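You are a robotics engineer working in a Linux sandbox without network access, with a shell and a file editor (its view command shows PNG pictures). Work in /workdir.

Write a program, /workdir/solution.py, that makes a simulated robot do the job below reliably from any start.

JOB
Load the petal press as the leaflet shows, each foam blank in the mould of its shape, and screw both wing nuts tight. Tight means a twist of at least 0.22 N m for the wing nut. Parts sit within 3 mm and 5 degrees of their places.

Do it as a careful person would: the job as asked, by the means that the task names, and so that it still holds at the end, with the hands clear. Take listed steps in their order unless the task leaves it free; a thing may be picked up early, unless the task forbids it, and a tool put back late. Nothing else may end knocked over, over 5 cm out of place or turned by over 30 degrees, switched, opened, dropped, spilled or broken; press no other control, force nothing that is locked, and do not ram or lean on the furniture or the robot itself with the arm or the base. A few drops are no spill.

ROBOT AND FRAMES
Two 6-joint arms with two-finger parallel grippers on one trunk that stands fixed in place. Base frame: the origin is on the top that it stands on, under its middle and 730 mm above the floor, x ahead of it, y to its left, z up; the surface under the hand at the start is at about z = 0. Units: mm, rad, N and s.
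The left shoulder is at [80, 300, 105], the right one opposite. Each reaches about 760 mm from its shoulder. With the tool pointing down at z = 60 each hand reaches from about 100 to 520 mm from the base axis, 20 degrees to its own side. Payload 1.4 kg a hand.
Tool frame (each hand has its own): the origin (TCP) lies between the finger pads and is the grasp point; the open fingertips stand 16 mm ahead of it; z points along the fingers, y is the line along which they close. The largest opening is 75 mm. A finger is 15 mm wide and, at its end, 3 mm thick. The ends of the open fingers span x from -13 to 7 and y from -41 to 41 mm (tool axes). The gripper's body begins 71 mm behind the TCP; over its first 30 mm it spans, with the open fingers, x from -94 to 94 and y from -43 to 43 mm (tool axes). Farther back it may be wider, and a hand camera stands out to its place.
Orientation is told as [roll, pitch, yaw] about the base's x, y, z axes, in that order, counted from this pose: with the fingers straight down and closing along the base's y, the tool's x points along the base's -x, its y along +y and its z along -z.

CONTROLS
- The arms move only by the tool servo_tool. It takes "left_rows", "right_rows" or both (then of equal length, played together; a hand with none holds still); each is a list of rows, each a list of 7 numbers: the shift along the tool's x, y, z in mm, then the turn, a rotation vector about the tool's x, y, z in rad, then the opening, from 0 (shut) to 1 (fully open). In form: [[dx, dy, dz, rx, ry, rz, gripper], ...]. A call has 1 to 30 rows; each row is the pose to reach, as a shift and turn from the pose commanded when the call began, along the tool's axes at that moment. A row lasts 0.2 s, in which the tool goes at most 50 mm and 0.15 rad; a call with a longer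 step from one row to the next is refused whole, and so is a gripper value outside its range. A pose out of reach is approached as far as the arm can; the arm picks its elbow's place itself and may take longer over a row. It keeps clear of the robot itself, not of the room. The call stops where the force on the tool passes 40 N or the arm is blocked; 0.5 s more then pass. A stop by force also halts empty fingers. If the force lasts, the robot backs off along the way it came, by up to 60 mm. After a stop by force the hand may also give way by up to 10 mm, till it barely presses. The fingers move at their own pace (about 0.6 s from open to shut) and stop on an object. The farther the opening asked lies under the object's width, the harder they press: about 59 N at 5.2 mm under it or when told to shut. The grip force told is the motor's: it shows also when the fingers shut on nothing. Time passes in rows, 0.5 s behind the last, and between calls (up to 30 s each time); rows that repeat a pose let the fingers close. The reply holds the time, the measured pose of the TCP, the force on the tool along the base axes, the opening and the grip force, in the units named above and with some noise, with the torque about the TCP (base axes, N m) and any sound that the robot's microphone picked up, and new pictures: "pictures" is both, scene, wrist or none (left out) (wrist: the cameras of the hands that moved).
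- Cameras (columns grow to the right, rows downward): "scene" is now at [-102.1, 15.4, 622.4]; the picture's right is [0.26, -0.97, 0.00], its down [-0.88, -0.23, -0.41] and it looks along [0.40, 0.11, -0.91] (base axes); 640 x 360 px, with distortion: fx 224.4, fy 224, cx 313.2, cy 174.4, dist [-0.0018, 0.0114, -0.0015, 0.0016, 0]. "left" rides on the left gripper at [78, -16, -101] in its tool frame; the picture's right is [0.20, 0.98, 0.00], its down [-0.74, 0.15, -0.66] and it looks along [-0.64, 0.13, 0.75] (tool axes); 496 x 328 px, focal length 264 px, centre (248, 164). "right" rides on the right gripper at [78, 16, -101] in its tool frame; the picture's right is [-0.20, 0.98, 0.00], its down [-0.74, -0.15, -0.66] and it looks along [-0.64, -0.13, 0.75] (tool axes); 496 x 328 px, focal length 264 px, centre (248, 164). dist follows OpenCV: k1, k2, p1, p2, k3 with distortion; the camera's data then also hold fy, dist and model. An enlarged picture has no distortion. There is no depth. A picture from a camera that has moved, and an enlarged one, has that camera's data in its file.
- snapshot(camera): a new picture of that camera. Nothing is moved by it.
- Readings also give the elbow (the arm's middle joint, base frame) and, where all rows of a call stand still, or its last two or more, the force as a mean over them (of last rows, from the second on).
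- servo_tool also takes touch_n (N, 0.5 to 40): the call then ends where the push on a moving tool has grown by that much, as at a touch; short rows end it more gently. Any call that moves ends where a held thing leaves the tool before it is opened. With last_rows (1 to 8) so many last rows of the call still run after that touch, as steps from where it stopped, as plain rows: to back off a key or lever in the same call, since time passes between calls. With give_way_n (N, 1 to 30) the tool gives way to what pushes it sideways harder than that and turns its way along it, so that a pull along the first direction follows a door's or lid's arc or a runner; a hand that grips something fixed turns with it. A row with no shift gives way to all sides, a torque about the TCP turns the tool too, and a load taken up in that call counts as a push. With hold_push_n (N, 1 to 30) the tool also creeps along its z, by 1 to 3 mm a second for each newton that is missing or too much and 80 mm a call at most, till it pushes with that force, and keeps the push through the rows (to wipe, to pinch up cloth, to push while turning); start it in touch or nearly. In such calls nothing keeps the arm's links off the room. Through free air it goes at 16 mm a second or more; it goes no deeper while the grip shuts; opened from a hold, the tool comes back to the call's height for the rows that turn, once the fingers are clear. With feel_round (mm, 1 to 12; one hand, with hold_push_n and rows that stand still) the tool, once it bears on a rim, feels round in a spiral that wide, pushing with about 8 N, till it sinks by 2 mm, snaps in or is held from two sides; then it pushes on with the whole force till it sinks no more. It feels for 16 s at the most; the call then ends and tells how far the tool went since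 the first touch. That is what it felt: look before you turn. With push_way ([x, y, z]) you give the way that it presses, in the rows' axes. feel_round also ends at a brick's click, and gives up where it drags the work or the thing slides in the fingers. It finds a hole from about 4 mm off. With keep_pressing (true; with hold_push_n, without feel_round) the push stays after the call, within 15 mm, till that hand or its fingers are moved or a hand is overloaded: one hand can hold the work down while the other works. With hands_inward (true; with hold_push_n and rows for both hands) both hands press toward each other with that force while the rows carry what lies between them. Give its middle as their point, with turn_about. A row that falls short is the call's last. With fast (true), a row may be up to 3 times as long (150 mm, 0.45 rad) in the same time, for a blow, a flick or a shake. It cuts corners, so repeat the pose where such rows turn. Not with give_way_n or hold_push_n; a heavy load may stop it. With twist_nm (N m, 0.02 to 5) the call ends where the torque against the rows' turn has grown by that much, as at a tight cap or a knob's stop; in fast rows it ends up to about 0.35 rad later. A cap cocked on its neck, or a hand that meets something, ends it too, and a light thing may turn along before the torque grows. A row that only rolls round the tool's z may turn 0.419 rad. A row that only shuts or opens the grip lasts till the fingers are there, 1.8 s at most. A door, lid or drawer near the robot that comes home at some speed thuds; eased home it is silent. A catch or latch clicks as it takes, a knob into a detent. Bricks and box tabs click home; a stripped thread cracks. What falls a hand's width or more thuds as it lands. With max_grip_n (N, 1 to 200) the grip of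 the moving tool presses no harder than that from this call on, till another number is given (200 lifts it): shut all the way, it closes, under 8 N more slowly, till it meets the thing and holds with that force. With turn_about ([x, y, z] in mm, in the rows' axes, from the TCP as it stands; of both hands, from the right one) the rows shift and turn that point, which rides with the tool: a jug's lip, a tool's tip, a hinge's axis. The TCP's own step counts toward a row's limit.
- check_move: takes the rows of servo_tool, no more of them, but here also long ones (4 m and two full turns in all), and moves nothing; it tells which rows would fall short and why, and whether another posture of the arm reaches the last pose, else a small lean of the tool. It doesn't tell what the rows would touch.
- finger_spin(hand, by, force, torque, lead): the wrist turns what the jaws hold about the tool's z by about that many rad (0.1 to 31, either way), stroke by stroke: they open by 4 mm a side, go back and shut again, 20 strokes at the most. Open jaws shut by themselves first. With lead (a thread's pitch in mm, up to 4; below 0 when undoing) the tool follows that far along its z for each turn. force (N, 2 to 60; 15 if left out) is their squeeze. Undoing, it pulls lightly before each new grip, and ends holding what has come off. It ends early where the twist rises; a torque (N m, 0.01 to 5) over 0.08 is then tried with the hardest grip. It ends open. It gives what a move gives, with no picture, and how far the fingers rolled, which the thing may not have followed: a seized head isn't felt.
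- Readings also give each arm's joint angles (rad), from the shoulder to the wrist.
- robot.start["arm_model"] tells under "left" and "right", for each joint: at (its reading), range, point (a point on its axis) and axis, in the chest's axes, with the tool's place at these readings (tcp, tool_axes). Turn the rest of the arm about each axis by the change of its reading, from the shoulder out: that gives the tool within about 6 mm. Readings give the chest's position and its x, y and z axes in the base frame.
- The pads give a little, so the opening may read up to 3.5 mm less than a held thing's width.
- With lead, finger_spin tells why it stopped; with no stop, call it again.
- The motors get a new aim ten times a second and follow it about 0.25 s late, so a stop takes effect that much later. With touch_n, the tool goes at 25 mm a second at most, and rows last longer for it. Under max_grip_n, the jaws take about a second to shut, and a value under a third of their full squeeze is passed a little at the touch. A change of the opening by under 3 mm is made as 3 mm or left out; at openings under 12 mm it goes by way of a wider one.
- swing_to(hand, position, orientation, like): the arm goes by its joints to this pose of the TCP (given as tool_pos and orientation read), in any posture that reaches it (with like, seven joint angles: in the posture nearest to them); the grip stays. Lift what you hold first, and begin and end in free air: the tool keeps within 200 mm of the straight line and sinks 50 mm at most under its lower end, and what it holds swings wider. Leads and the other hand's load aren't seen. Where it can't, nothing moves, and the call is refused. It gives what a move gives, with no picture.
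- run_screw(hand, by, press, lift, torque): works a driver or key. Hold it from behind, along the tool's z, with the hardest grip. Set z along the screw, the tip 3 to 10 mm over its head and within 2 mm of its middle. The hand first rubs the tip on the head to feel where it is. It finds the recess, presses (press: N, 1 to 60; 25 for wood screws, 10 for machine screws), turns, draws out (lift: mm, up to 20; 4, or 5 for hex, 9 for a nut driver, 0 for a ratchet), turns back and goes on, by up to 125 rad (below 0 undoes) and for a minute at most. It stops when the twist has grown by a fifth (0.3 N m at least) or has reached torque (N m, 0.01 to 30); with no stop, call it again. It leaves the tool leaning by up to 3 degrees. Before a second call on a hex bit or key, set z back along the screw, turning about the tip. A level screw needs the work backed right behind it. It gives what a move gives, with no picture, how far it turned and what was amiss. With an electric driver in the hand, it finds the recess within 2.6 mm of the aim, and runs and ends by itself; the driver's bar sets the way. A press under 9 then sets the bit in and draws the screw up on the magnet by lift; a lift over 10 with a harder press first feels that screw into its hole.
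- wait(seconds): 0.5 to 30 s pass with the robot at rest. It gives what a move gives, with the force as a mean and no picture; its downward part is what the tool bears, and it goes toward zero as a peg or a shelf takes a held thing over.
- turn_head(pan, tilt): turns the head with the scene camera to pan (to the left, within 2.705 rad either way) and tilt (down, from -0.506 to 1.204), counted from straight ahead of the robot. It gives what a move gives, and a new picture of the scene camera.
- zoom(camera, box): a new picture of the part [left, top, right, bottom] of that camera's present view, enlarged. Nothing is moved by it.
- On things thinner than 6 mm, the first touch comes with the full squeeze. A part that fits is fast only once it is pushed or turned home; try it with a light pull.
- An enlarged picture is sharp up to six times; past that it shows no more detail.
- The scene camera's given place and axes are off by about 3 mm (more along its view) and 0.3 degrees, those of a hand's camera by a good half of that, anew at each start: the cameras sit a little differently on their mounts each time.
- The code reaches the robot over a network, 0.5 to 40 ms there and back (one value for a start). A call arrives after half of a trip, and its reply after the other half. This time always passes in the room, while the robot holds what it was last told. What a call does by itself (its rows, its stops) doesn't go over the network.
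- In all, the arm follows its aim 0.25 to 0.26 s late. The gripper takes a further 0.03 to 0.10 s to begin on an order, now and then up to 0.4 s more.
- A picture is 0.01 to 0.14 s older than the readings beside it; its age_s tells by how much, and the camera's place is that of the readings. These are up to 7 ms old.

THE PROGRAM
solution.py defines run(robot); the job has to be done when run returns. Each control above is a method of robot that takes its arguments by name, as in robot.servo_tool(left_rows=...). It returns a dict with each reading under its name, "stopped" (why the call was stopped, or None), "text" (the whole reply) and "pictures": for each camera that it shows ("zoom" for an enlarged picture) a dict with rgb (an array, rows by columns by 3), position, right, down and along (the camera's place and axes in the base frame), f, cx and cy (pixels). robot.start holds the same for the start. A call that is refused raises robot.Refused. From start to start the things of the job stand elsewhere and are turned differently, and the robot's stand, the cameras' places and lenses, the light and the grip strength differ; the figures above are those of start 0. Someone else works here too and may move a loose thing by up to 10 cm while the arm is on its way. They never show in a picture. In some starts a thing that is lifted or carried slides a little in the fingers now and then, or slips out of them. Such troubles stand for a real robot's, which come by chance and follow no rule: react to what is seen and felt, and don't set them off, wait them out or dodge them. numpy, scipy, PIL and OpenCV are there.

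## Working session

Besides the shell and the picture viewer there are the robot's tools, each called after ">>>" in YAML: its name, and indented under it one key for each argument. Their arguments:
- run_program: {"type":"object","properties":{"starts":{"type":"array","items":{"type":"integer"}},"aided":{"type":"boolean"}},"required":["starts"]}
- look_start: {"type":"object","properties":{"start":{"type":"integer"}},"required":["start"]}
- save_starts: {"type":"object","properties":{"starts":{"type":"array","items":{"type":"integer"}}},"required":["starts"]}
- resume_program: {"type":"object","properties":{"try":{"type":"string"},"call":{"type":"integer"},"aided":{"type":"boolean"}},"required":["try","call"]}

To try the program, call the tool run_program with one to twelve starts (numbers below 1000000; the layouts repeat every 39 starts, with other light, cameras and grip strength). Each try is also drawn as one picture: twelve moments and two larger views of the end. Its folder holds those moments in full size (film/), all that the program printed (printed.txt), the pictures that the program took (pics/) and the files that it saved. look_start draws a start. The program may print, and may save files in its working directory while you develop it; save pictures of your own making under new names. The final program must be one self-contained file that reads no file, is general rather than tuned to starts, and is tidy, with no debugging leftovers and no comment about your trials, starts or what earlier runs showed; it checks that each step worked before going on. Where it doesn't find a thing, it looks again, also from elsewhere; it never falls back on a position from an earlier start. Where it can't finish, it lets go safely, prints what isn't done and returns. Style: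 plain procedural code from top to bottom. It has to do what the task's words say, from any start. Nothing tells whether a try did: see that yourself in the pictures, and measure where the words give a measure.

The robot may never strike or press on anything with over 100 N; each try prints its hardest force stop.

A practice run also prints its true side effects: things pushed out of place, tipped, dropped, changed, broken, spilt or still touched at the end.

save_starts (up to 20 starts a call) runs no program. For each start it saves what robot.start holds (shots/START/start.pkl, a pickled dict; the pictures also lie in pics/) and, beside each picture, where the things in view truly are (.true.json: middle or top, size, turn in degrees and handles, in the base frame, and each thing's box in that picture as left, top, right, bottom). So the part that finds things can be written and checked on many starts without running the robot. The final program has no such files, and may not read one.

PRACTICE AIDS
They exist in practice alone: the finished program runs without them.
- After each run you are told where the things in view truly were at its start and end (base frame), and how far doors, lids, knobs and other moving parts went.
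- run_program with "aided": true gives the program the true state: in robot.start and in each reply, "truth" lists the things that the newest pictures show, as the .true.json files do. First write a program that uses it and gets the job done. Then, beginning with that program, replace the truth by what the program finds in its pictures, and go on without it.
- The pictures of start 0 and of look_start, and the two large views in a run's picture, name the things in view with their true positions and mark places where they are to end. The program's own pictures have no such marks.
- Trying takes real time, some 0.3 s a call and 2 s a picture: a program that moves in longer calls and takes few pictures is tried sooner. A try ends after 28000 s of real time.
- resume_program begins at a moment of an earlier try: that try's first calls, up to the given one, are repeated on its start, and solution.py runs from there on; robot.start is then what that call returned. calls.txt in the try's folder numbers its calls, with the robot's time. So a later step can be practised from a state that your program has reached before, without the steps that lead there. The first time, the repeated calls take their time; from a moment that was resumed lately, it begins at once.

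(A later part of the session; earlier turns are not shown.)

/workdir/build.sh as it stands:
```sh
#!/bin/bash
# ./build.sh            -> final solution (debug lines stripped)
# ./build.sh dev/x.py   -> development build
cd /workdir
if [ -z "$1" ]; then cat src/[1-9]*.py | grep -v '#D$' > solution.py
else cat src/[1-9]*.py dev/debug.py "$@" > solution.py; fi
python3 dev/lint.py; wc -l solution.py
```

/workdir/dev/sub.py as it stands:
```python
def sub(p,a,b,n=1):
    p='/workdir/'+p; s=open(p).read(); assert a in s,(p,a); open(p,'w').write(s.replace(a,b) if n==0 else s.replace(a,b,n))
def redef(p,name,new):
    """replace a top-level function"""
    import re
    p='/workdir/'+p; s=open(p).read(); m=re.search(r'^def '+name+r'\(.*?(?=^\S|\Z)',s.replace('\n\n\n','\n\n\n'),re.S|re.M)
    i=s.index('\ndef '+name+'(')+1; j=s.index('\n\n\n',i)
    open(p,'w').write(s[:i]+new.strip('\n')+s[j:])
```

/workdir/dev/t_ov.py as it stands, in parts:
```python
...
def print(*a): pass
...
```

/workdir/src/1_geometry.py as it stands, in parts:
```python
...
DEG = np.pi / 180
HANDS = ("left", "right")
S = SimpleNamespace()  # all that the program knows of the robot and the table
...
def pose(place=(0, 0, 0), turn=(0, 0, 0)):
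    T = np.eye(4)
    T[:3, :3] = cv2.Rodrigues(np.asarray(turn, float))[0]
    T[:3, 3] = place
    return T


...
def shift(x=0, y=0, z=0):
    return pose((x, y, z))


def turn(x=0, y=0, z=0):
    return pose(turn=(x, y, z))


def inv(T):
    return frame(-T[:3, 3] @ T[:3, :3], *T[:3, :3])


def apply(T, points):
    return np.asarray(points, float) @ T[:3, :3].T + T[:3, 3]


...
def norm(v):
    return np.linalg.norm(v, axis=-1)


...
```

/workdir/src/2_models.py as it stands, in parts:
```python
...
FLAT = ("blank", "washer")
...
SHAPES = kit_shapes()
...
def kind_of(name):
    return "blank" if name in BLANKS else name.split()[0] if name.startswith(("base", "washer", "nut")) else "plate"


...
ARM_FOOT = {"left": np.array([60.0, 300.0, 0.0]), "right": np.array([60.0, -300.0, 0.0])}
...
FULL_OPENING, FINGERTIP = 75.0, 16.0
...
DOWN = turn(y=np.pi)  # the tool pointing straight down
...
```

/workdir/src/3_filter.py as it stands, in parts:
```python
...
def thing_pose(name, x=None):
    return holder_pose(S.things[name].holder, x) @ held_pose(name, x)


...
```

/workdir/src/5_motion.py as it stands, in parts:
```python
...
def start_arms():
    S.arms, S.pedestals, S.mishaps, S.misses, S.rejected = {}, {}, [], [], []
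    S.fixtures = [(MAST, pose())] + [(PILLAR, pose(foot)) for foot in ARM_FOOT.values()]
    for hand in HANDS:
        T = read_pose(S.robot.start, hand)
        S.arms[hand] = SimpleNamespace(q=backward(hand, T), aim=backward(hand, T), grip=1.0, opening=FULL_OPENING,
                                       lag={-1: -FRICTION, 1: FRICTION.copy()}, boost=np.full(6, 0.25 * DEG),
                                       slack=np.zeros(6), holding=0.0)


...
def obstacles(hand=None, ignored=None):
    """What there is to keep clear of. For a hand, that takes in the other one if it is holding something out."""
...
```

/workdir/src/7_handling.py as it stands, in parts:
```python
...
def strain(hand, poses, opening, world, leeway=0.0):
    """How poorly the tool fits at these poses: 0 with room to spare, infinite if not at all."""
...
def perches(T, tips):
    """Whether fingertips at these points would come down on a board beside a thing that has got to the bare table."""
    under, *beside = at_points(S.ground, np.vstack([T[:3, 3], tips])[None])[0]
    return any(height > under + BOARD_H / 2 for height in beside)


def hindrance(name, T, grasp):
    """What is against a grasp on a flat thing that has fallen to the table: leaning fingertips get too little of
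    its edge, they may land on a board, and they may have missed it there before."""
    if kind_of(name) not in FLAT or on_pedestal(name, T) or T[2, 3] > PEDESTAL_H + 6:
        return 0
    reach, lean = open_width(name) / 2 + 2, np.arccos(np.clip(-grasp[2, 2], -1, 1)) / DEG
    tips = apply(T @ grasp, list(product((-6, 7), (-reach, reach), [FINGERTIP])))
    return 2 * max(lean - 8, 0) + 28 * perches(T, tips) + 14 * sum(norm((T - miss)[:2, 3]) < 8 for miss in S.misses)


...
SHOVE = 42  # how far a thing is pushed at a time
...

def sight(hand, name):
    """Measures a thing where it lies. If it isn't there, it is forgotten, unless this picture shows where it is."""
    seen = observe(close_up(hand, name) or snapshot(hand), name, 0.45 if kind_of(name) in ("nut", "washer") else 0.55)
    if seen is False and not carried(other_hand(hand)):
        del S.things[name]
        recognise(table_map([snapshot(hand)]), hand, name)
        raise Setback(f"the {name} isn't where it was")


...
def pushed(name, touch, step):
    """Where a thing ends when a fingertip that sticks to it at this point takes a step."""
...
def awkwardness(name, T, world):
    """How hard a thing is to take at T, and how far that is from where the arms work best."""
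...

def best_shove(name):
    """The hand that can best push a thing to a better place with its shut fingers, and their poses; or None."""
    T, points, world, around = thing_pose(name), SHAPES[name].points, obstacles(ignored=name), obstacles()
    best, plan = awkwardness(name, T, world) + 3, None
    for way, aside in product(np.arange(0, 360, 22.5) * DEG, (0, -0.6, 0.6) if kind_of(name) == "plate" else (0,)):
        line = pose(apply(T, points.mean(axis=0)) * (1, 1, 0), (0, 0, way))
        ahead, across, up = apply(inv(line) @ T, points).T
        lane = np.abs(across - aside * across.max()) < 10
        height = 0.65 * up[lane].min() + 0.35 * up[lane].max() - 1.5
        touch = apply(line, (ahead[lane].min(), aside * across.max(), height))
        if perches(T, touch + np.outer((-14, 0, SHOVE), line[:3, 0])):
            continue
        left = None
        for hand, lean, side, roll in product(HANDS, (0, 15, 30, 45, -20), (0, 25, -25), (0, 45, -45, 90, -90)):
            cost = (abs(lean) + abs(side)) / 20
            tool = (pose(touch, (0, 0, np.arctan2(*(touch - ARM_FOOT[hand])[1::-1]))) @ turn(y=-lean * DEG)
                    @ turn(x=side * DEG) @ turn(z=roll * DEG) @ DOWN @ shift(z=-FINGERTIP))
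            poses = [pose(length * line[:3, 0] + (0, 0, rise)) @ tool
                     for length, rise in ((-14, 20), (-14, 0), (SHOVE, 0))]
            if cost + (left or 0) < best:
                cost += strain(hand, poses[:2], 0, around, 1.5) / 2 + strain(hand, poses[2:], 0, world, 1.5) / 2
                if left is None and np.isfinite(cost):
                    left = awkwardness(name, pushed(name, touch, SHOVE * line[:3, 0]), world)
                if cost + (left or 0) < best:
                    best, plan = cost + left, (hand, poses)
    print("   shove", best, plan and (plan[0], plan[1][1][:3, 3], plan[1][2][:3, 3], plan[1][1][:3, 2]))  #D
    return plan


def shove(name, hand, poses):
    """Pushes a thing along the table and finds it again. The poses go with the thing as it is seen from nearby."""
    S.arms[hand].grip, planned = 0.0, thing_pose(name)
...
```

>>> run_program:
  starts: [172,174,176,177]
  aided: true

```text
start 172: the program ran to its end; ended at 749 s after 633 calls; force stops 0; side effects: none; picture: runs/068_start172/film.png
truly, at the start (base frame, mm): press base middle [309.0, 229.0, 59.0], turned -10.0 degrees; petal mould middle [354.0, 636.0, 12.0], turned 78.0 degrees; leaf blank middle [363.0, 404.0, 16.0], turned -92.0 degrees; mould cover middle [492.0, -132.0, 12.0], turned 93.0 degrees; petal mould middle [539.0, 573.0, 11.0], turned 63.0 degrees; lily blank middle [468.0, 400.0, 16.0], turned -92.0 degrees; mould cover middle [375.0, -157.0, 12.0], turned -90.0 degrees; petal mould middle [203.0, 522.0, 12.0], turned 17.0 degrees; tulip blank middle [258.0, 408.0, 16.0], turned -92.0 degrees; mould cover middle [226.0, -164.0, 12.0], turned 10.0 degrees; clamp bar middle [440.0, 5.0, 13.0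], turned 0.0 degrees; washer middle [315.0, 35.0, 15.0], turned 90.0 degrees; washer middle [315.0, -27.0, 15.0], turned 90.0 degrees; wing nut middle [116.0, -45.0, 9.0], turned 104.0 degrees; wing nut middle [161.0, 14.0, 9.0], turned 143.0 degrees; parts board middle [375.0, -95.0, 7.0], turned -90.0 degrees
truly, at the end (base frame, mm): press base middle [309.0, 229.0, 59.0], turned -10.0 degrees; petal mould middle [355.0, 636.0, 12.0], turned 78.0 degrees; leaf blank middle [222.0, 121.0, 2.0], turned -72.0 degrees; mould cover middle [492.0, -132.0, 12.0], turned 93.0 degrees; petal mould middle [539.0, 573.0, 11.0], turned 63.0 degrees; lily blank middle [468.0, 400.0, 16.0], turned -92.0 degrees; mould cover middle [375.0, -157.0, 12.0], turned -90.0 degrees; petal mould middle [203.0, 521.0, 12.0], turned 17.0 degrees; tulip blank middle [427.0, 100.0, 2.0], turned -159.0 degrees; mould cover middle [226.0, -164.0, 12.0], turned 10.0 degrees; clamp bar middle [440.0, 5.0, 13.0], turned 0.0 degrees; washer middle [299.0, 82.0, 1.0], turned -163.0 degrees; washer middle [315.0, -27.0, 15.0], turned 90.0 degrees; wing nut middle [116.0, -45.0, 9.0], turned 104.0 degrees; wing nut middle [161.0, 14.0, 9.0], turned 143.0 degrees
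! OK leaf lean 0 z 14 ped [ 0.46  0.13  0.38  0.38  0.64 -0.69] 28.6
! DRAG leaf lean 30 z 12 tool [-18.  34.  -1.] thing [1. 1.] 147 F=[-1.5  0.2  3.2] 149 F=[ 0.3 -0.7  3.3]
! OK leaf lean 16 z 11  [-5.44  0.2   1.75  0.54  0.46 -0.09] 28.2
! FAIL leaf lean -12 z 10  the leaf isn't where it was
! DRAG leaf lean 0 z 5 tool [ 28. -28.  -1.] thing [ 0. -4.] 235 F=[-0.3  7.7  2.4] 237 F=[ 0.5  8.1 -0.5]
! OK leaf lean -19 z 9  [ 0.32  0.25 -1.26  0.57  1.77 -4.76] 29.8
! OK washer 1 lean 0 z 14 ped [ 0.31 -0.01  0.11  0.22  0.37  0.02] 23.1
! DRAG washer 1 lean 15 z 4 tool [-24. -22.  -1.] thing [-4. -3.] 343 F=[-0.1  0.   4.1] t=345 F=[2.7 6.3 1.3]
! OK washer 1 lean -12 z 7  [ 2.64  0.14 -2.41  0.62  0.37 -0.09] 21.6
! OK washer 1 lean -16 z 10  [ 3.12  0.01 -3.3   0.28 -0.53  0.03] 21.6
! DRAG washer 1 lean 30 z 6 tool [ -6. -40.  -1.] thing [-1. -3.] 503 F=[ 0.9 -1.9  3.3] t=505 F=[2.7 2.4 0.8]
! OK washer 1 lean 16 z 10  [-4.96  0.09 -2.5   0.26  2.58  0.06] 21.6
! OK tulip lean 0 z 14 ped [ 0.42 -0.04 -0.82  0.09  0.97 -0.13] 37.1
! DRAG tulip lean 30 z 1 tool [26. 30.  2.] thing [-4. -1.] 608 F=[ 0.1 -0.1  3.2] 611 F=[-6.9 -8.6 -1.6]
! OK tulip lean 0 z 7  [ 0.49 -0.03 -0.96 -0.08 -0.04  0.08] 36.6
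! OK tulip lean -12 z 10  [ 4.38 -0.33  0.14 -1.16  0.56  1.71] 37.1
! DRAG tulip lean 30 z 6 tool [-33.  11.   1.] thing [-13.   1.] t=702 F=[1.  1.3 6.4] t=704 F=[4.2 1.1 0.7]
! OK tulip lean -19 z 9  [ 4.78 -0.43  1.31 -1.59  0.23  2.8 ] 33.0

start 174: the program ran to its end; ended at 736 s after 649 calls; force stops 0; side effects: none; picture: runs/068_start174/film.png
truly, at the start (base frame, mm): press base middle [305.0, 205.0, 59.0], turned 73.0 degrees; petal mould middle [360.0, 580.0, 12.0], turned -92.0 degrees; leaf blank middle [355.0, 418.0, 16.0], turned -92.0 degrees; mould cover middle [527.0, -151.0, 12.0], turned -29.0 degrees; petal mould middle [532.0, 623.0, 11.0], turned -106.0 degrees; lily blank middle [460.0, 414.0, 16.0], turned -92.0 degrees; mould cover middle [375.0, -157.0, 12.0], turned -90.0 degrees; petal mould middle [62.0, 510.0, 6.0], turned -120.0 degrees; tulip blank middle [250.0, 422.0, 16.0], turned -92.0 degrees; mould cover middle [195.0, -104.0, 11.0], turned -177.0 degrees; clamp bar middle [456.0, 96.0, 11.0], turned -67.0 degrees; washer middle [315.0, 35.0, 15.0], turned 90.0 degrees; washer middle [315.0, -27.0, 15.0], turned 90.0 degrees; wing nut middle [258.0, -224.0, 15.0], turned -168.0 degrees; wing nut middle [307.0, -167.0, 15.0], turned 170.0 degrees; parts board middle [358.0, 518.0, 7.0], turned -92.0 degrees
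truly, at the end (base frame, mm): press base middle [305.0, 205.0, 59.0], turned 73.0 degrees; petal mould middle [360.0, 580.0, 12.0], turned -92.0 degrees; leaf blank middle [204.0, 212.0, 2.0], turned 66.0 degrees; mould cover middle [527.0, -151.0, 12.0], turned -28.0 degrees; petal mould middle [532.0, 623.0, 11.0], turned -106.0 degrees; lily blank middle [460.0, 414.0, 16.0], turned -92.0 degrees; mould cover middle [375.0, -157.0, 12.0], turned -90.0 degrees; petal mould middle [62.0, 510.0, 6.0], turned -120.0 degrees; tulip blank middle [151.0, 83.0, 2.0], turned -1.0 degrees; mould cover middle [195.0, -104.0, 11.0], turned -177.0 degrees; clamp bar middle [456.0, 96.0, 11.0], turned -67.0 degrees; washer middle [315.0, 35.0, 15.0], turned 90.0 degrees; washer middle [230.0, 292.0, 1.0], turned -140.0 degrees; wing nut middle [258.0, -224.0, 15.0], turned -168.0 degrees; wing nut middle [307.0, -167.0, 15.0], turned 170.0 degrees
! OK leaf lean 0 z 14 ped [ 0.01 -0.06  0.62 -0.09  1.17 -0.73] 29.0
! DRAG leaf lean 15 z 4 tool [ -3. -40.  -3.] thing [-1. -8.] 158 F=[-0.5  0.8  2.2] 160 F=[-0.1  6.1 -0.1]
! OK leaf lean -12 z 9  [ 2.09 -0.11 -2.08 -0.15  0.88  0.08] 29.0
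! OK leaf lean -16 z 10  [ 0.23  0.1  -1.75  0.34  1.4  -4.3 ] 29.4
! DRAG leaf lean 15 z 3 tool [-31. -10.   0.] thing [-18.  -6.] t=274 F=[0.8 3.  7. ] t=276 F=[1.8 6.5 1.7]
! OK leaf lean -19 z 9  [ 0.36  0.1  -1.65  0.21  1.46 -3.57] 29.4
! OK washer 1 lean 0 z 14 ped [-0.24  0.17  1.69  0.22  0.57 -0.02] 23.1
! DRAG washer 1 lean 30 z 3 tool [38.  6. -2.] thing [1. 1.] 375 F=[-0.7  0.9  2.3] 378 F=[-3.6 -5.  -1. ]
! OK washer 1 lean -12 z 8  [ 1.68  0.02 -2.9  -0.15 -1.89  0.01] 21.7
! OK washer 1 lean -19 z 8  [ 3.2   0.   -3.77  0.06  0.54  0.  ] 21.3
! DRAG washer 1 lean 0 z 7 tool [37. 18.  1.] thing [-3. -3.] t=483 F=[1.3 1.1 5.9] 485 F=[-6.3 -3.  -1.4]
! OK washer 1 lean -12 z 11  [ 2.89  0.   -3.54  0.02 -0.49 -0.03] 21.3
! OK tulip lean 0 z 14 ped [-0.04 -0.17  0.56 -0.23  0.19  0.02] 36.8
! DRAG tulip lean 0 z 1 tool [-31.   7.   1.] thing [-15.   1.] t=581 F=[1.6 7.3 5.4] t=583 F=[2.5 4.1 1.8]
! OK tulip lean -16 z 6  [ 2.96 -0.06 -1.35 -1.24 -0.08  1.51] 36.8
! OK tulip lean -12 z 6  [ 2.46  0.16 -3.01  0.13 -0.35 -0.12] 35.3
! DRAG tulip lean 0 z 2 tool [-1. 35.  0.] thing [-1. 15.] 684 F=[-1.7  1.3  3.1] 686 F=[-1.5 -8.7  0.6]
! OK tulip lean -16 z 5  [ 5.43  0.04 -2.29 -0.47 -1.12  1.14] 37.1

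start 176: the program ran to its end; ended at 732 s after 618 calls; force stops 0; side effects: none; picture: runs/068_start176/film.png
truly, at the start (base frame, mm): press base middle [365.0, 214.0, 59.0], turned -16.0 degrees; petal mould middle [298.0, 636.0, 12.0], turned 106.0 degrees; leaf blank middle [325.0, 385.0, 16.0], turned -90.0 degrees; mould cover middle [500.0, -114.0, 11.0], turned -40.0 degrees; petal mould middle [476.0, 535.0, 12.0], turned -35.0 degrees; lily blank middle [430.0, 385.0, 16.0], turned -90.0 degrees; mould cover middle [325.0, -157.0, 12.0], turned -90.0 degrees; petal mould middle [160.0, 613.0, 12.0], turned 70.0 degrees; tulip blank middle [220.0, 385.0, 16.0], turned -90.0 degrees; mould cover middle [202.0, -215.0, 12.0], turned -59.0 degrees; clamp bar middle [395.0, 18.0, 13.0], turned -6.0 degrees; washer middle [265.0, 35.0, 15.0], turned 90.0 degrees; washer middle [265.0, -27.0, 15.0], turned 90.0 degrees; wing nut middle [151.0, -37.0, 9.0], turned -108.0 degrees; wing nut middle [155.0, -93.0, 9.0], turned -3.0 degrees; leaflet middle [593.0, 195.0, 133.0], turned -90.0 degrees
truly, at the end (base frame, mm): press base middle [365.0, 214.0, 59.0], turned -16.0 degrees; petal mould middle [298.0, 636.0, 12.0], turned 106.0 degrees; leaf blank middle [302.0, 475.0, 8.0], turned 126.0 degrees; mould cover middle [500.0, -114.0, 11.0], turned -40.0 degrees; petal mould middle [476.0, 535.0, 12.0], turned -35.0 degrees; lily blank middle [430.0, 385.0, 16.0], turned -90.0 degrees; mould cover middle [325.0, -157.0, 12.0], turned -90.0 degrees; petal mould middle [160.0, 613.0, 12.0], turned 70.0 degrees; tulip blank middle [173.0, 224.0, 2.0], turned 32.0 degrees; mould cover middle [202.0, -215.0, 12.0], turned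 -59.0 degrees; clamp bar middle [395.0, 18.0, 13.0], turned -6.0 degrees; washer middle [265.0, 35.0, 15.0], turned 90.0 degrees; washer middle [231.0, 134.0, 1.0], turned 61.0 degrees; wing nut middle [151.0, -37.0, 9.0], turned -108.0 degrees; wing nut middle [155.0, -93.0, 9.0], turned -3.0 degrees
! OK leaf lean 0 z 14 ped [ 0.   -0.06  1.86  0.03  0.84 -0.5 ] 28.6
! DRAG leaf lean 0 z 4 tool [-9. 30. -0.] thing [-8. 14.] 152 F=[-1.1 -1.   3. ] 154 F=[ 1.8 -4.5  2.4]
! OK leaf lean -12 z 11  [ 2.52 -0.06 -1.6  -0.34 -0.57  0.17] 28.5
! OK leaf lean -12 z 8  [ 1.21 -0.09 -1.42 -0.02  1.27  0.49] 29.9
! DRAG leaf lean 30 z 5 tool [ 27. -29.  -3.] thing [ 1. -4.] 262 F=[ 0.  -0.8  2.2] t=264 F=[1.  6.1 0.2]
! OK leaf lean -12 z 8  [ 1.99 -0.02 -1.37  0.3   1.79 -0.15] 28.2
! OK washer 1 lean 0 z 14 ped [ 0.43 -0.08  0.18 -0.12  1.19  0.01] 21.8
! DRAG washer 1 lean 15 z 6 tool [-37.  -2.  -1.] thing [-5. -3.] 370 F=[-0.5  0.5  4.7] 372 F=[ 5.2 -0.4 -0.5]
! OK washer 1 lean 16 z 10  [-4.07 -0.01 -3.72  0.15  0.71  0.  ] 21.4
! OK washer 1 lean -12 z 8  [ 4.35  0.08 -3.09  0.55  0.42 -0.03] 21.8
! DRAG washer 1 lean 30 z 4 tool [-22. -32.  -1.] thing [-2. -3.] 488 F=[-0.8  0.3  1.3] t=490 F=[1.9 6.1 0.7]
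! OK washer 1 lean -19 z 8  [ 4.11  0.1  -3.97  0.65  0.22 -0.12] 21.3
! OK tulip lean 0 z 14 ped [-0.26 -0.07  0.95  0.08  0.66 -0.24] 37.0
! DRAG tulip lean 30 z 1 tool [-29.  16.   1.] thing [-13.   5.] 590 F=[-0.4  0.7  3.8] t=592 F=[3.7 5.2 0.9]
! OK tulip lean -19 z 7  [ 3.19  0.02 -3.22 -0.18 -0.45  0.07] 36.8
! OK tulip lean -12 z 6  [ 1.11 -0.18 -0.18 -0.33  1.73  0.31] 35.0
! OK tulip lean -12 z 9  [ 1.81  0.49 -0.72  2.33 -0.56 -3.  ] 35.2

start 177: the program ran to its end; ended at 851 s after 705 calls; force stops 0; side effects: none; picture: runs/068_start177/film.png
truly, at the start (base frame, mm): press base middle [417.0, 199.0, 59.0], turned -158.0 degrees; petal mould middle [359.0, 605.0, 12.0], turned 93.0 degrees; leaf blank middle [358.0, 406.0, 16.0], turned -93.0 degrees; mould cover middle [530.0, -116.0, 12.0], turned -128.0 degrees; petal mould middle [518.0, 609.0, 12.0], turned -137.0 degrees; lily blank middle [463.0, 400.0, 16.0], turned -93.0 degrees; mould cover middle [383.0, -150.0, 12.0], turned -81.0 degrees; petal mould middle [208.0, 574.0, 12.0], turned 33.0 degrees; mould cover middle [278.0, -193.0, 12.0], turned 96.0 degrees; clamp bar middle [440.0, 5.0, 13.0], turned 0.0 degrees; washer middle [315.0, 35.0, 15.0], turned 90.0 degrees; washer middle [315.0, -27.0, 15.0], turned 90.0 degrees; wing nut middle [110.0, 19.0, 9.0], turned 49.0 degrees; wing nut middle [264.0, -16.0, 15.0], turned -6.0 degrees; parts board middle [375.0, -95.0, 7.0], turned -90.0 degrees; parts board middle [364.0, 506.0, 7.0], turned -93.0 degrees
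truly, at the end (base frame, mm): press base middle [417.0, 199.0, 59.0], turned -158.0 degrees; petal mould middle [359.0, 605.0, 12.0], turned 93.0 degrees; leaf blank middle [245.0, 294.0, 2.0], turned -66.0 degrees; mould cover middle [530.0, -116.0, 12.0], turned -128.0 degrees; petal mould middle [518.0, 609.0, 12.0], turned -137.0 degrees; lily blank middle [463.0, 400.0, 16.0], turned -93.0 degrees; mould cover middle [383.0, -150.0, 12.0], turned -81.0 degrees; petal mould middle [208.0, 574.0, 12.0], turned 33.0 degrees; tulip blank middle [313.0, 286.0, 2.0], turned -86.0 degrees; mould cover middle [278.0, -193.0, 12.0], turned 96.0 degrees; clamp bar middle [440.0, 5.0, 13.0], turned 0.0 degrees; washer middle [385.0, 88.0, 1.0], turned 51.0 degrees; washer middle [315.0, -27.0, 15.0], turned 90.0 degrees; wing nut middle [110.0, 19.0, 9.0], turned 49.0 degrees; wing nut middle [264.0, -16.0, 15.0], turned -6.0 degrees
! OK leaf lean 0 z 14 ped [-0.28 -0.15  2.05 -0.22  1.48 -0.41] 29.4
! DRAG leaf lean 30 z 4 tool [31. 23. -2.] thing [-2. -1.] 156 F=[-0.3  0.5  2.4] 158 F=[-3.5 -8.8 -0.3]
! OK leaf lean -19 z 8  [ 0.92  0.06 -2.92  0.29 -0.75 -2.19] 26.8
! OK leaf lean -16 z 11  [ 3.5  -0.17 -2.18 -0.17  1.8   0.06] 29.8
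! DRAG leaf lean 15 z 3 tool [-19. -28.   0.] thing [ -9. -10.] 267 F=[-0.7  0.7  3.4] t=269 F=[3.3 5.6 1.7]
! OK leaf lean -12 z 9  [ 3.59  0.06 -1.18  0.34  1.33 -0.29] 28.0
! OK washer 1 lean 0 z 14 ped [-0.05 -0.12  1.76 -0.26  0.51 -0.02] 23.2
! DRAG washer 1 lean 30 z 3 tool [-36.  -6.  -1.] thing [-6. -1.] 362 F=[-0.2  0.   2.2] 364 F=[ 2.7  4.9 -0.2]
! FAIL washer 1 lean -16 z 8  the fingers have missed the washer 1
! OK washer 1 lean -12 z 3  [ 3.13  0.06 -2.25  0.09 -1.18 -0.02] 21.6
! DRAG washer 1 lean 0 z 4 tool [-30.  19.  -0.] thing [-4.  6.] 526 F=[-1.5  0.2  2.8] 528 F=[-0.8 -7.7 -1.7]
! OK washer 1 lean -19 z 7  [ 2.41 -0.06 -2.28 -0.14 -0.04  0.02] 21.6
! OK tulip lean 0 z 14 ped [-0.74 -0.19  0.96 -0.3   0.23  0.33] 36.0
! DRAG tulip lean 30 z 4 tool [-26. -29.  -2.] thing [-7. -7.] 702 F=[ 0.8 -0.5  4.3] t=704 F=[2.2 6.9 0.6]
! OK tulip lean -12 z 6  [ 3.17  0.12 -2.9  -0.09 -0.83  0.11] 36.8
! OK tulip lean 16 z 7  [-3.63 -0.4   0.13 -0.83  2.34  0.68] 35.6
! DRAG tulip lean 0 z 3 tool [-31.   1.   1.] thing [-23.   1.] 804 F=[-0.6 -0.6  4.7] 806 F=[ 3.9 -1.7  3.5]
! OK tulip lean -12 z 7  [ 1.78 -0.34  0.09 -0.73  1.18  0.78] 36.8
```

```bash
cd /workdir && python3 - <<'E'
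exec(open('dev/sub.py').read())
sub('src/7_handling.py','''    return 2 * max(lean - 8, 0) + 28''','''    return 1.5 * max(lean - 12, 0) + 28''')
sub('src/5_motion.py','S.arms, S.pedestals, S.mishaps, S.misses, S.rejected = {}, {}, [], [], []','S.arms, S.pedestals, S.mishaps, S.misses, S.shoves, S.rejected = {}, {}, [], [], [], []')
redef('src/7_handling.py','best_shove','''
def best_shove(name):
    """The hand that can best push a thing to a better place with its shut fingers, and their poses; or None.
    A push that has been tried at the same spot before counts as worse."""
    T, points, world, around = thing_pose(name), SHAPES[name].points, obstacles(ignored=name), obstacles()
    best, plan = awkwardness(name, T, world) + 3, None
    asides = (0, -0.6, 0.6) if kind_of(name) in ("plate", "blank") else (0,)
    for way, aside in product(np.arange(0, 360, 22.5) * DEG, asides):
        line = pose(apply(T, points.mean(axis=0)) * (1, 1, 0), (0, 0, way))
        ahead, across, up = apply(inv(line) @ T, points).T
        lane = np.abs(across - aside * across.max()) < 10
        height = 0.65 * up[lane].min() + 0.35 * up[lane].max() - 2.5
        touch = apply(line, (ahead[lane].min(), aside * across.max(), height))
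        if perches(T, touch + np.outer((-14, 0, SHOVE), line[:3, 0])):
            continue
        left, tried = None, sum(norm(touch + SHOVE * line[:3, 0] - end) < 15 for end in S.shoves)
        for hand, lean, side, roll in product(HANDS, (0, 15, 30, 45, -20), (0, 25, -25), (0, 45, -45, 90, -90)):
            cost = (abs(lean) + abs(side)) / 20 + 10 * tried
            tool = (pose(touch, (0, 0, np.arctan2(*(touch - ARM_FOOT[hand])[1::-1]))) @ turn(y=-lean * DEG)
                    @ turn(x=side * DEG) @ turn(z=roll * DEG) @ DOWN @ shift(z=-FINGERTIP))
            poses = [pose(length * line[:3, 0] + (0, 0, rise)) @ tool
                     for length, rise in ((-14, 20), (-14, 0), (SHOVE, 0))]
            if cost + (left or 0) < best:
                cost += strain(hand, poses[:2], 0, around, 1.5) / 2 + strain(hand, poses[2:], 0, world, 1.5) / 2
                if left is None and np.isfinite(cost):
                    left = awkwardness(name, pushed(name, touch, SHOVE * line[:3, 0]), world)
                if cost + (left or 0) < best:
                    best, plan = cost + left, (hand, poses)
    print("   shove", best, plan and (plan[0], plan[1][1][:3, 3], plan[1][2][:3, 3], plan[1][1][:3, 2]))  #D
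    return plan
''')
sub('src/7_handling.py','''    sight(hand, name)
    for T in poses:
''','''    sight(hand, name)
    S.shoves.append(apply(poses[-1], (0, 0, FINGERTIP)))
    for T in poses:
''')
E
grep -n "perches\|PEDESTAL_H" src/*.py; grep -E "^!|shove|way |plan" runs/066_start168/log.txt | sed -n 3,30p | cut -c1-160;  grep -E "^!|shove|way |plan" runs/066_start162/log.txt | tail -22 | cut -c1-160
```

```text
src/2_models.py:8:BOARD_H, PEDESTAL_H, HOLLOW = 6.0, 14.0, 3.5
src/6_survey.py:253:            insist(lambda x: thing_pose(name, x)[2, [0, 1, 3]] - (0, 0, PEDESTAL_H), (DEG, DEG, 0.5), name)
src/6_survey.py:255:            S.pedestals[name] = (shape([prism(outline, -PEDESTAL_H, 0, 6)]), thing_pose(name))
src/7_handling.py:104:def perches(T, tips):
src/7_handling.py:113:    if kind_of(name) not in FLAT or on_pedestal(name, T) or T[2, 3] > PEDESTAL_H + 6:
src/7_handling.py:117:    return 1.5 * max(lean - 12, 0) + 28 * perches(T, tips) + 14 * sum(norm((T - miss)[:2, 3]) < 8 for miss in S.misses)
src/7_handling.py:389:        if perches(T, touch + np.outer((-14, 0, SHOVE), line[:3, 0])):
   plan blue mould: 3 ways from 6.9, direct 4.6, relay inf
! dropping leaf (array([390.94, 341.4 ,   9.  ]), np.float64(179.63277310329588))
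! setback: dropped for the test
   plan leaf: 4 ways from 5.9, direct inf, relay inf
   shove 25.088618140963117 ('left', array([325.62, 342.37,  23.31]), array([381.62, 342.37,  23.31]), array([ 0.05, -0.42, -0.91]))
   plan leaf: 4 ways from 5.9, direct inf, relay inf
   shove 56.89615361814045 ('left', array([457.39, 307.26,  23.85]), array([405.65, 328.69,  23.85]), array([ 0.01, -0.42, -0.91]))
   plan leaf: 4 ways from 5.9, direct 40.0, relay 39.7
   shove 18.190153212539947 ('left', array([416.86, 319.23,  23.51]), array([377.27, 358.83,  23.51]), array([ 0.03, -0.42, -0.91]))
   plan leaf: 4 ways from 5.9, direct 6.1, relay inf
   way left [  4.41  -0.   -14.03  -0.   -16.    -0.  ]
! setback: the fingers have missed the leaf
   plan leaf: 4 ways from 6.0, direct 9.4, relay inf
   way left [  7.51  -0.   -13.94  -0.   -28.    -0.  ]
! setback: the fingers have missed the leaf
   plan leaf: 4 ways from 6.1, direct 11.1, relay inf
   way left [  4.41  -0.   -14.03  -0.   -16.    -0.  ]
! setback: the fingers have missed the leaf
   plan leaf: 4 ways from 6.1, direct 11.7, relay inf
   way left [  4.41  -0.   -14.03  -0.   -16.    -0.  ]
! setback: the fingers have missed the leaf
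   plan leaf: 4 ways from 6.2, direct 15.5, relay 8.6
   way left [ -2.23  -0.   -13.68   0.     8.     0.  ]
! setback: the fingers have missed the leaf
   plan leaf: 4 ways from 6.2, direct 13.5, relay inf
   way left [  7.51  -0.   -13.94  -0.   -28.    -0.  ]
! setback: the fingers have missed the leaf
   plan leaf: 4 ways from 6.3, direct 19.7, relay 11.8
   shove 54.74776763521978 ('left', array([400.2 , 279.65,  22.87]), array([344.2 , 279.65,  22.87]), array([-0.04, -0.42, -0.91]))
   plan leaf: 4 ways from 6.1, direct inf, relay inf
   shove 55.50768974851301 ('left', array([400.24, 279.46,  22.3 ]), array([344.24, 279.46,  22.3 ]), array([-0.04, -0.42, -0.91]))
   plan leaf: 4 ways from 6.1, direct inf, relay inf
   shove 55.44379916061676 ('left', array([401.06, 279.44,  22.23]), array([345.06, 279.44,  22.23]), array([-0.04, -0.42, -0.91]))
! setback: the leaf is out of reach
   plan leaf: 4 ways from 6.1, direct inf, relay inf
   shove 55.44728411116849 ('left', array([400.15, 279.49,  22.33]), array([344.15, 279.49,  22.33]), array([-0.04, -0.42, -0.91]))
   plan leaf: 4 ways from 6.1, direct inf, relay inf
   shove 55.42557234251575 ('left', array([401.03, 279.46,  22.25]), array([345.03, 279.46,  22.25]), array([-0.04, -0.42, -0.91]))
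   plan leaf: 4 ways from 6.1, direct inf, relay inf
   shove 55.402161888771985 ('left', array([400.08, 279.52,  22.35]), array([344.08, 279.52,  22.35]), array([-0.04, -0.42, -0.91]))
   plan leaf: 4 ways from 6.1, direct inf, relay inf
   shove 55.29112436681608 ('left', array([400.91, 279.54,  22.36]), array([344.91, 279.54,  22.36]), array([-0.04, -0.42, -0.91]))
   plan leaf: 4 ways from 6.1, direct inf, relay inf
   shove 55.341910698595036 ('left', array([400.85, 279.5 ,  22.29]), array([344.85, 279.5 ,  22.29]), array([-0.04, -0.42, -0.91]))
   plan leaf: 4 ways from 6.1, direct inf, relay inf
   shove 55.3096339481921 ('left', array([400.7 , 279.51,  22.33]), array([344.7 , 279.51,  22.33]), array([-0.04, -0.42, -0.91]))
   plan leaf: 4 ways from 6.1, direct inf, relay inf
   shove 55.274509067101626 ('left', array([400.63, 279.49,  22.37]), array([344.63, 279.49,  22.37]), array([-0.04, -0.42, -0.91]))
   plan leaf: 4 ways from 6.1, direct inf, relay inf
   shove 54.78605851463316 ('left', array([400.38, 279.66,  22.74]), array([344.38, 279.66,  22.74]), array([-0.04, -0.42, -0.91]))
```

```bash
cd /workdir && python3 - <<'E'
exec(open('dev/sub.py').read())
sub('src/7_handling.py','''        height = 0.65 * up[lane].min() + 0.35 * up[lane].max() - 2.5
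        touch = apply(line, (ahead[lane].min(), aside * across.max(), height))
''','''        height = 0.65 * up[lane].min() + 0.35 * up[lane].max() - 1.5 - flat
        touch = apply(line, (ahead[lane].min(), aside * across.max(), height))
''')
sub('src/7_handling.py','''    best, plan = awkwardness(name, T, world) + 3, None
''','''    best, plan, flat = awkwardness(name, T, world) + 3, None, kind_of(name) in FLAT
''')
sub('src/7_handling.py','''            poses = [pose(length * line[:3, 0] + (0, 0, rise)) @ tool
                     for length, rise in ((-14, 20), (-14, 0), (SHOVE, 0))]
''','''            poses = [pose(length * line[:3, 0] + (0, 0, rise + 5 * flat * abs(tool[2, 0]))) @ tool
                     for length, rise in ((-14, 20), (-14, 0), (SHOVE, 0))]
''')
E
./build.sh dev/r0.py dev/x_edge.py
```

```text
2339 solution.py
```

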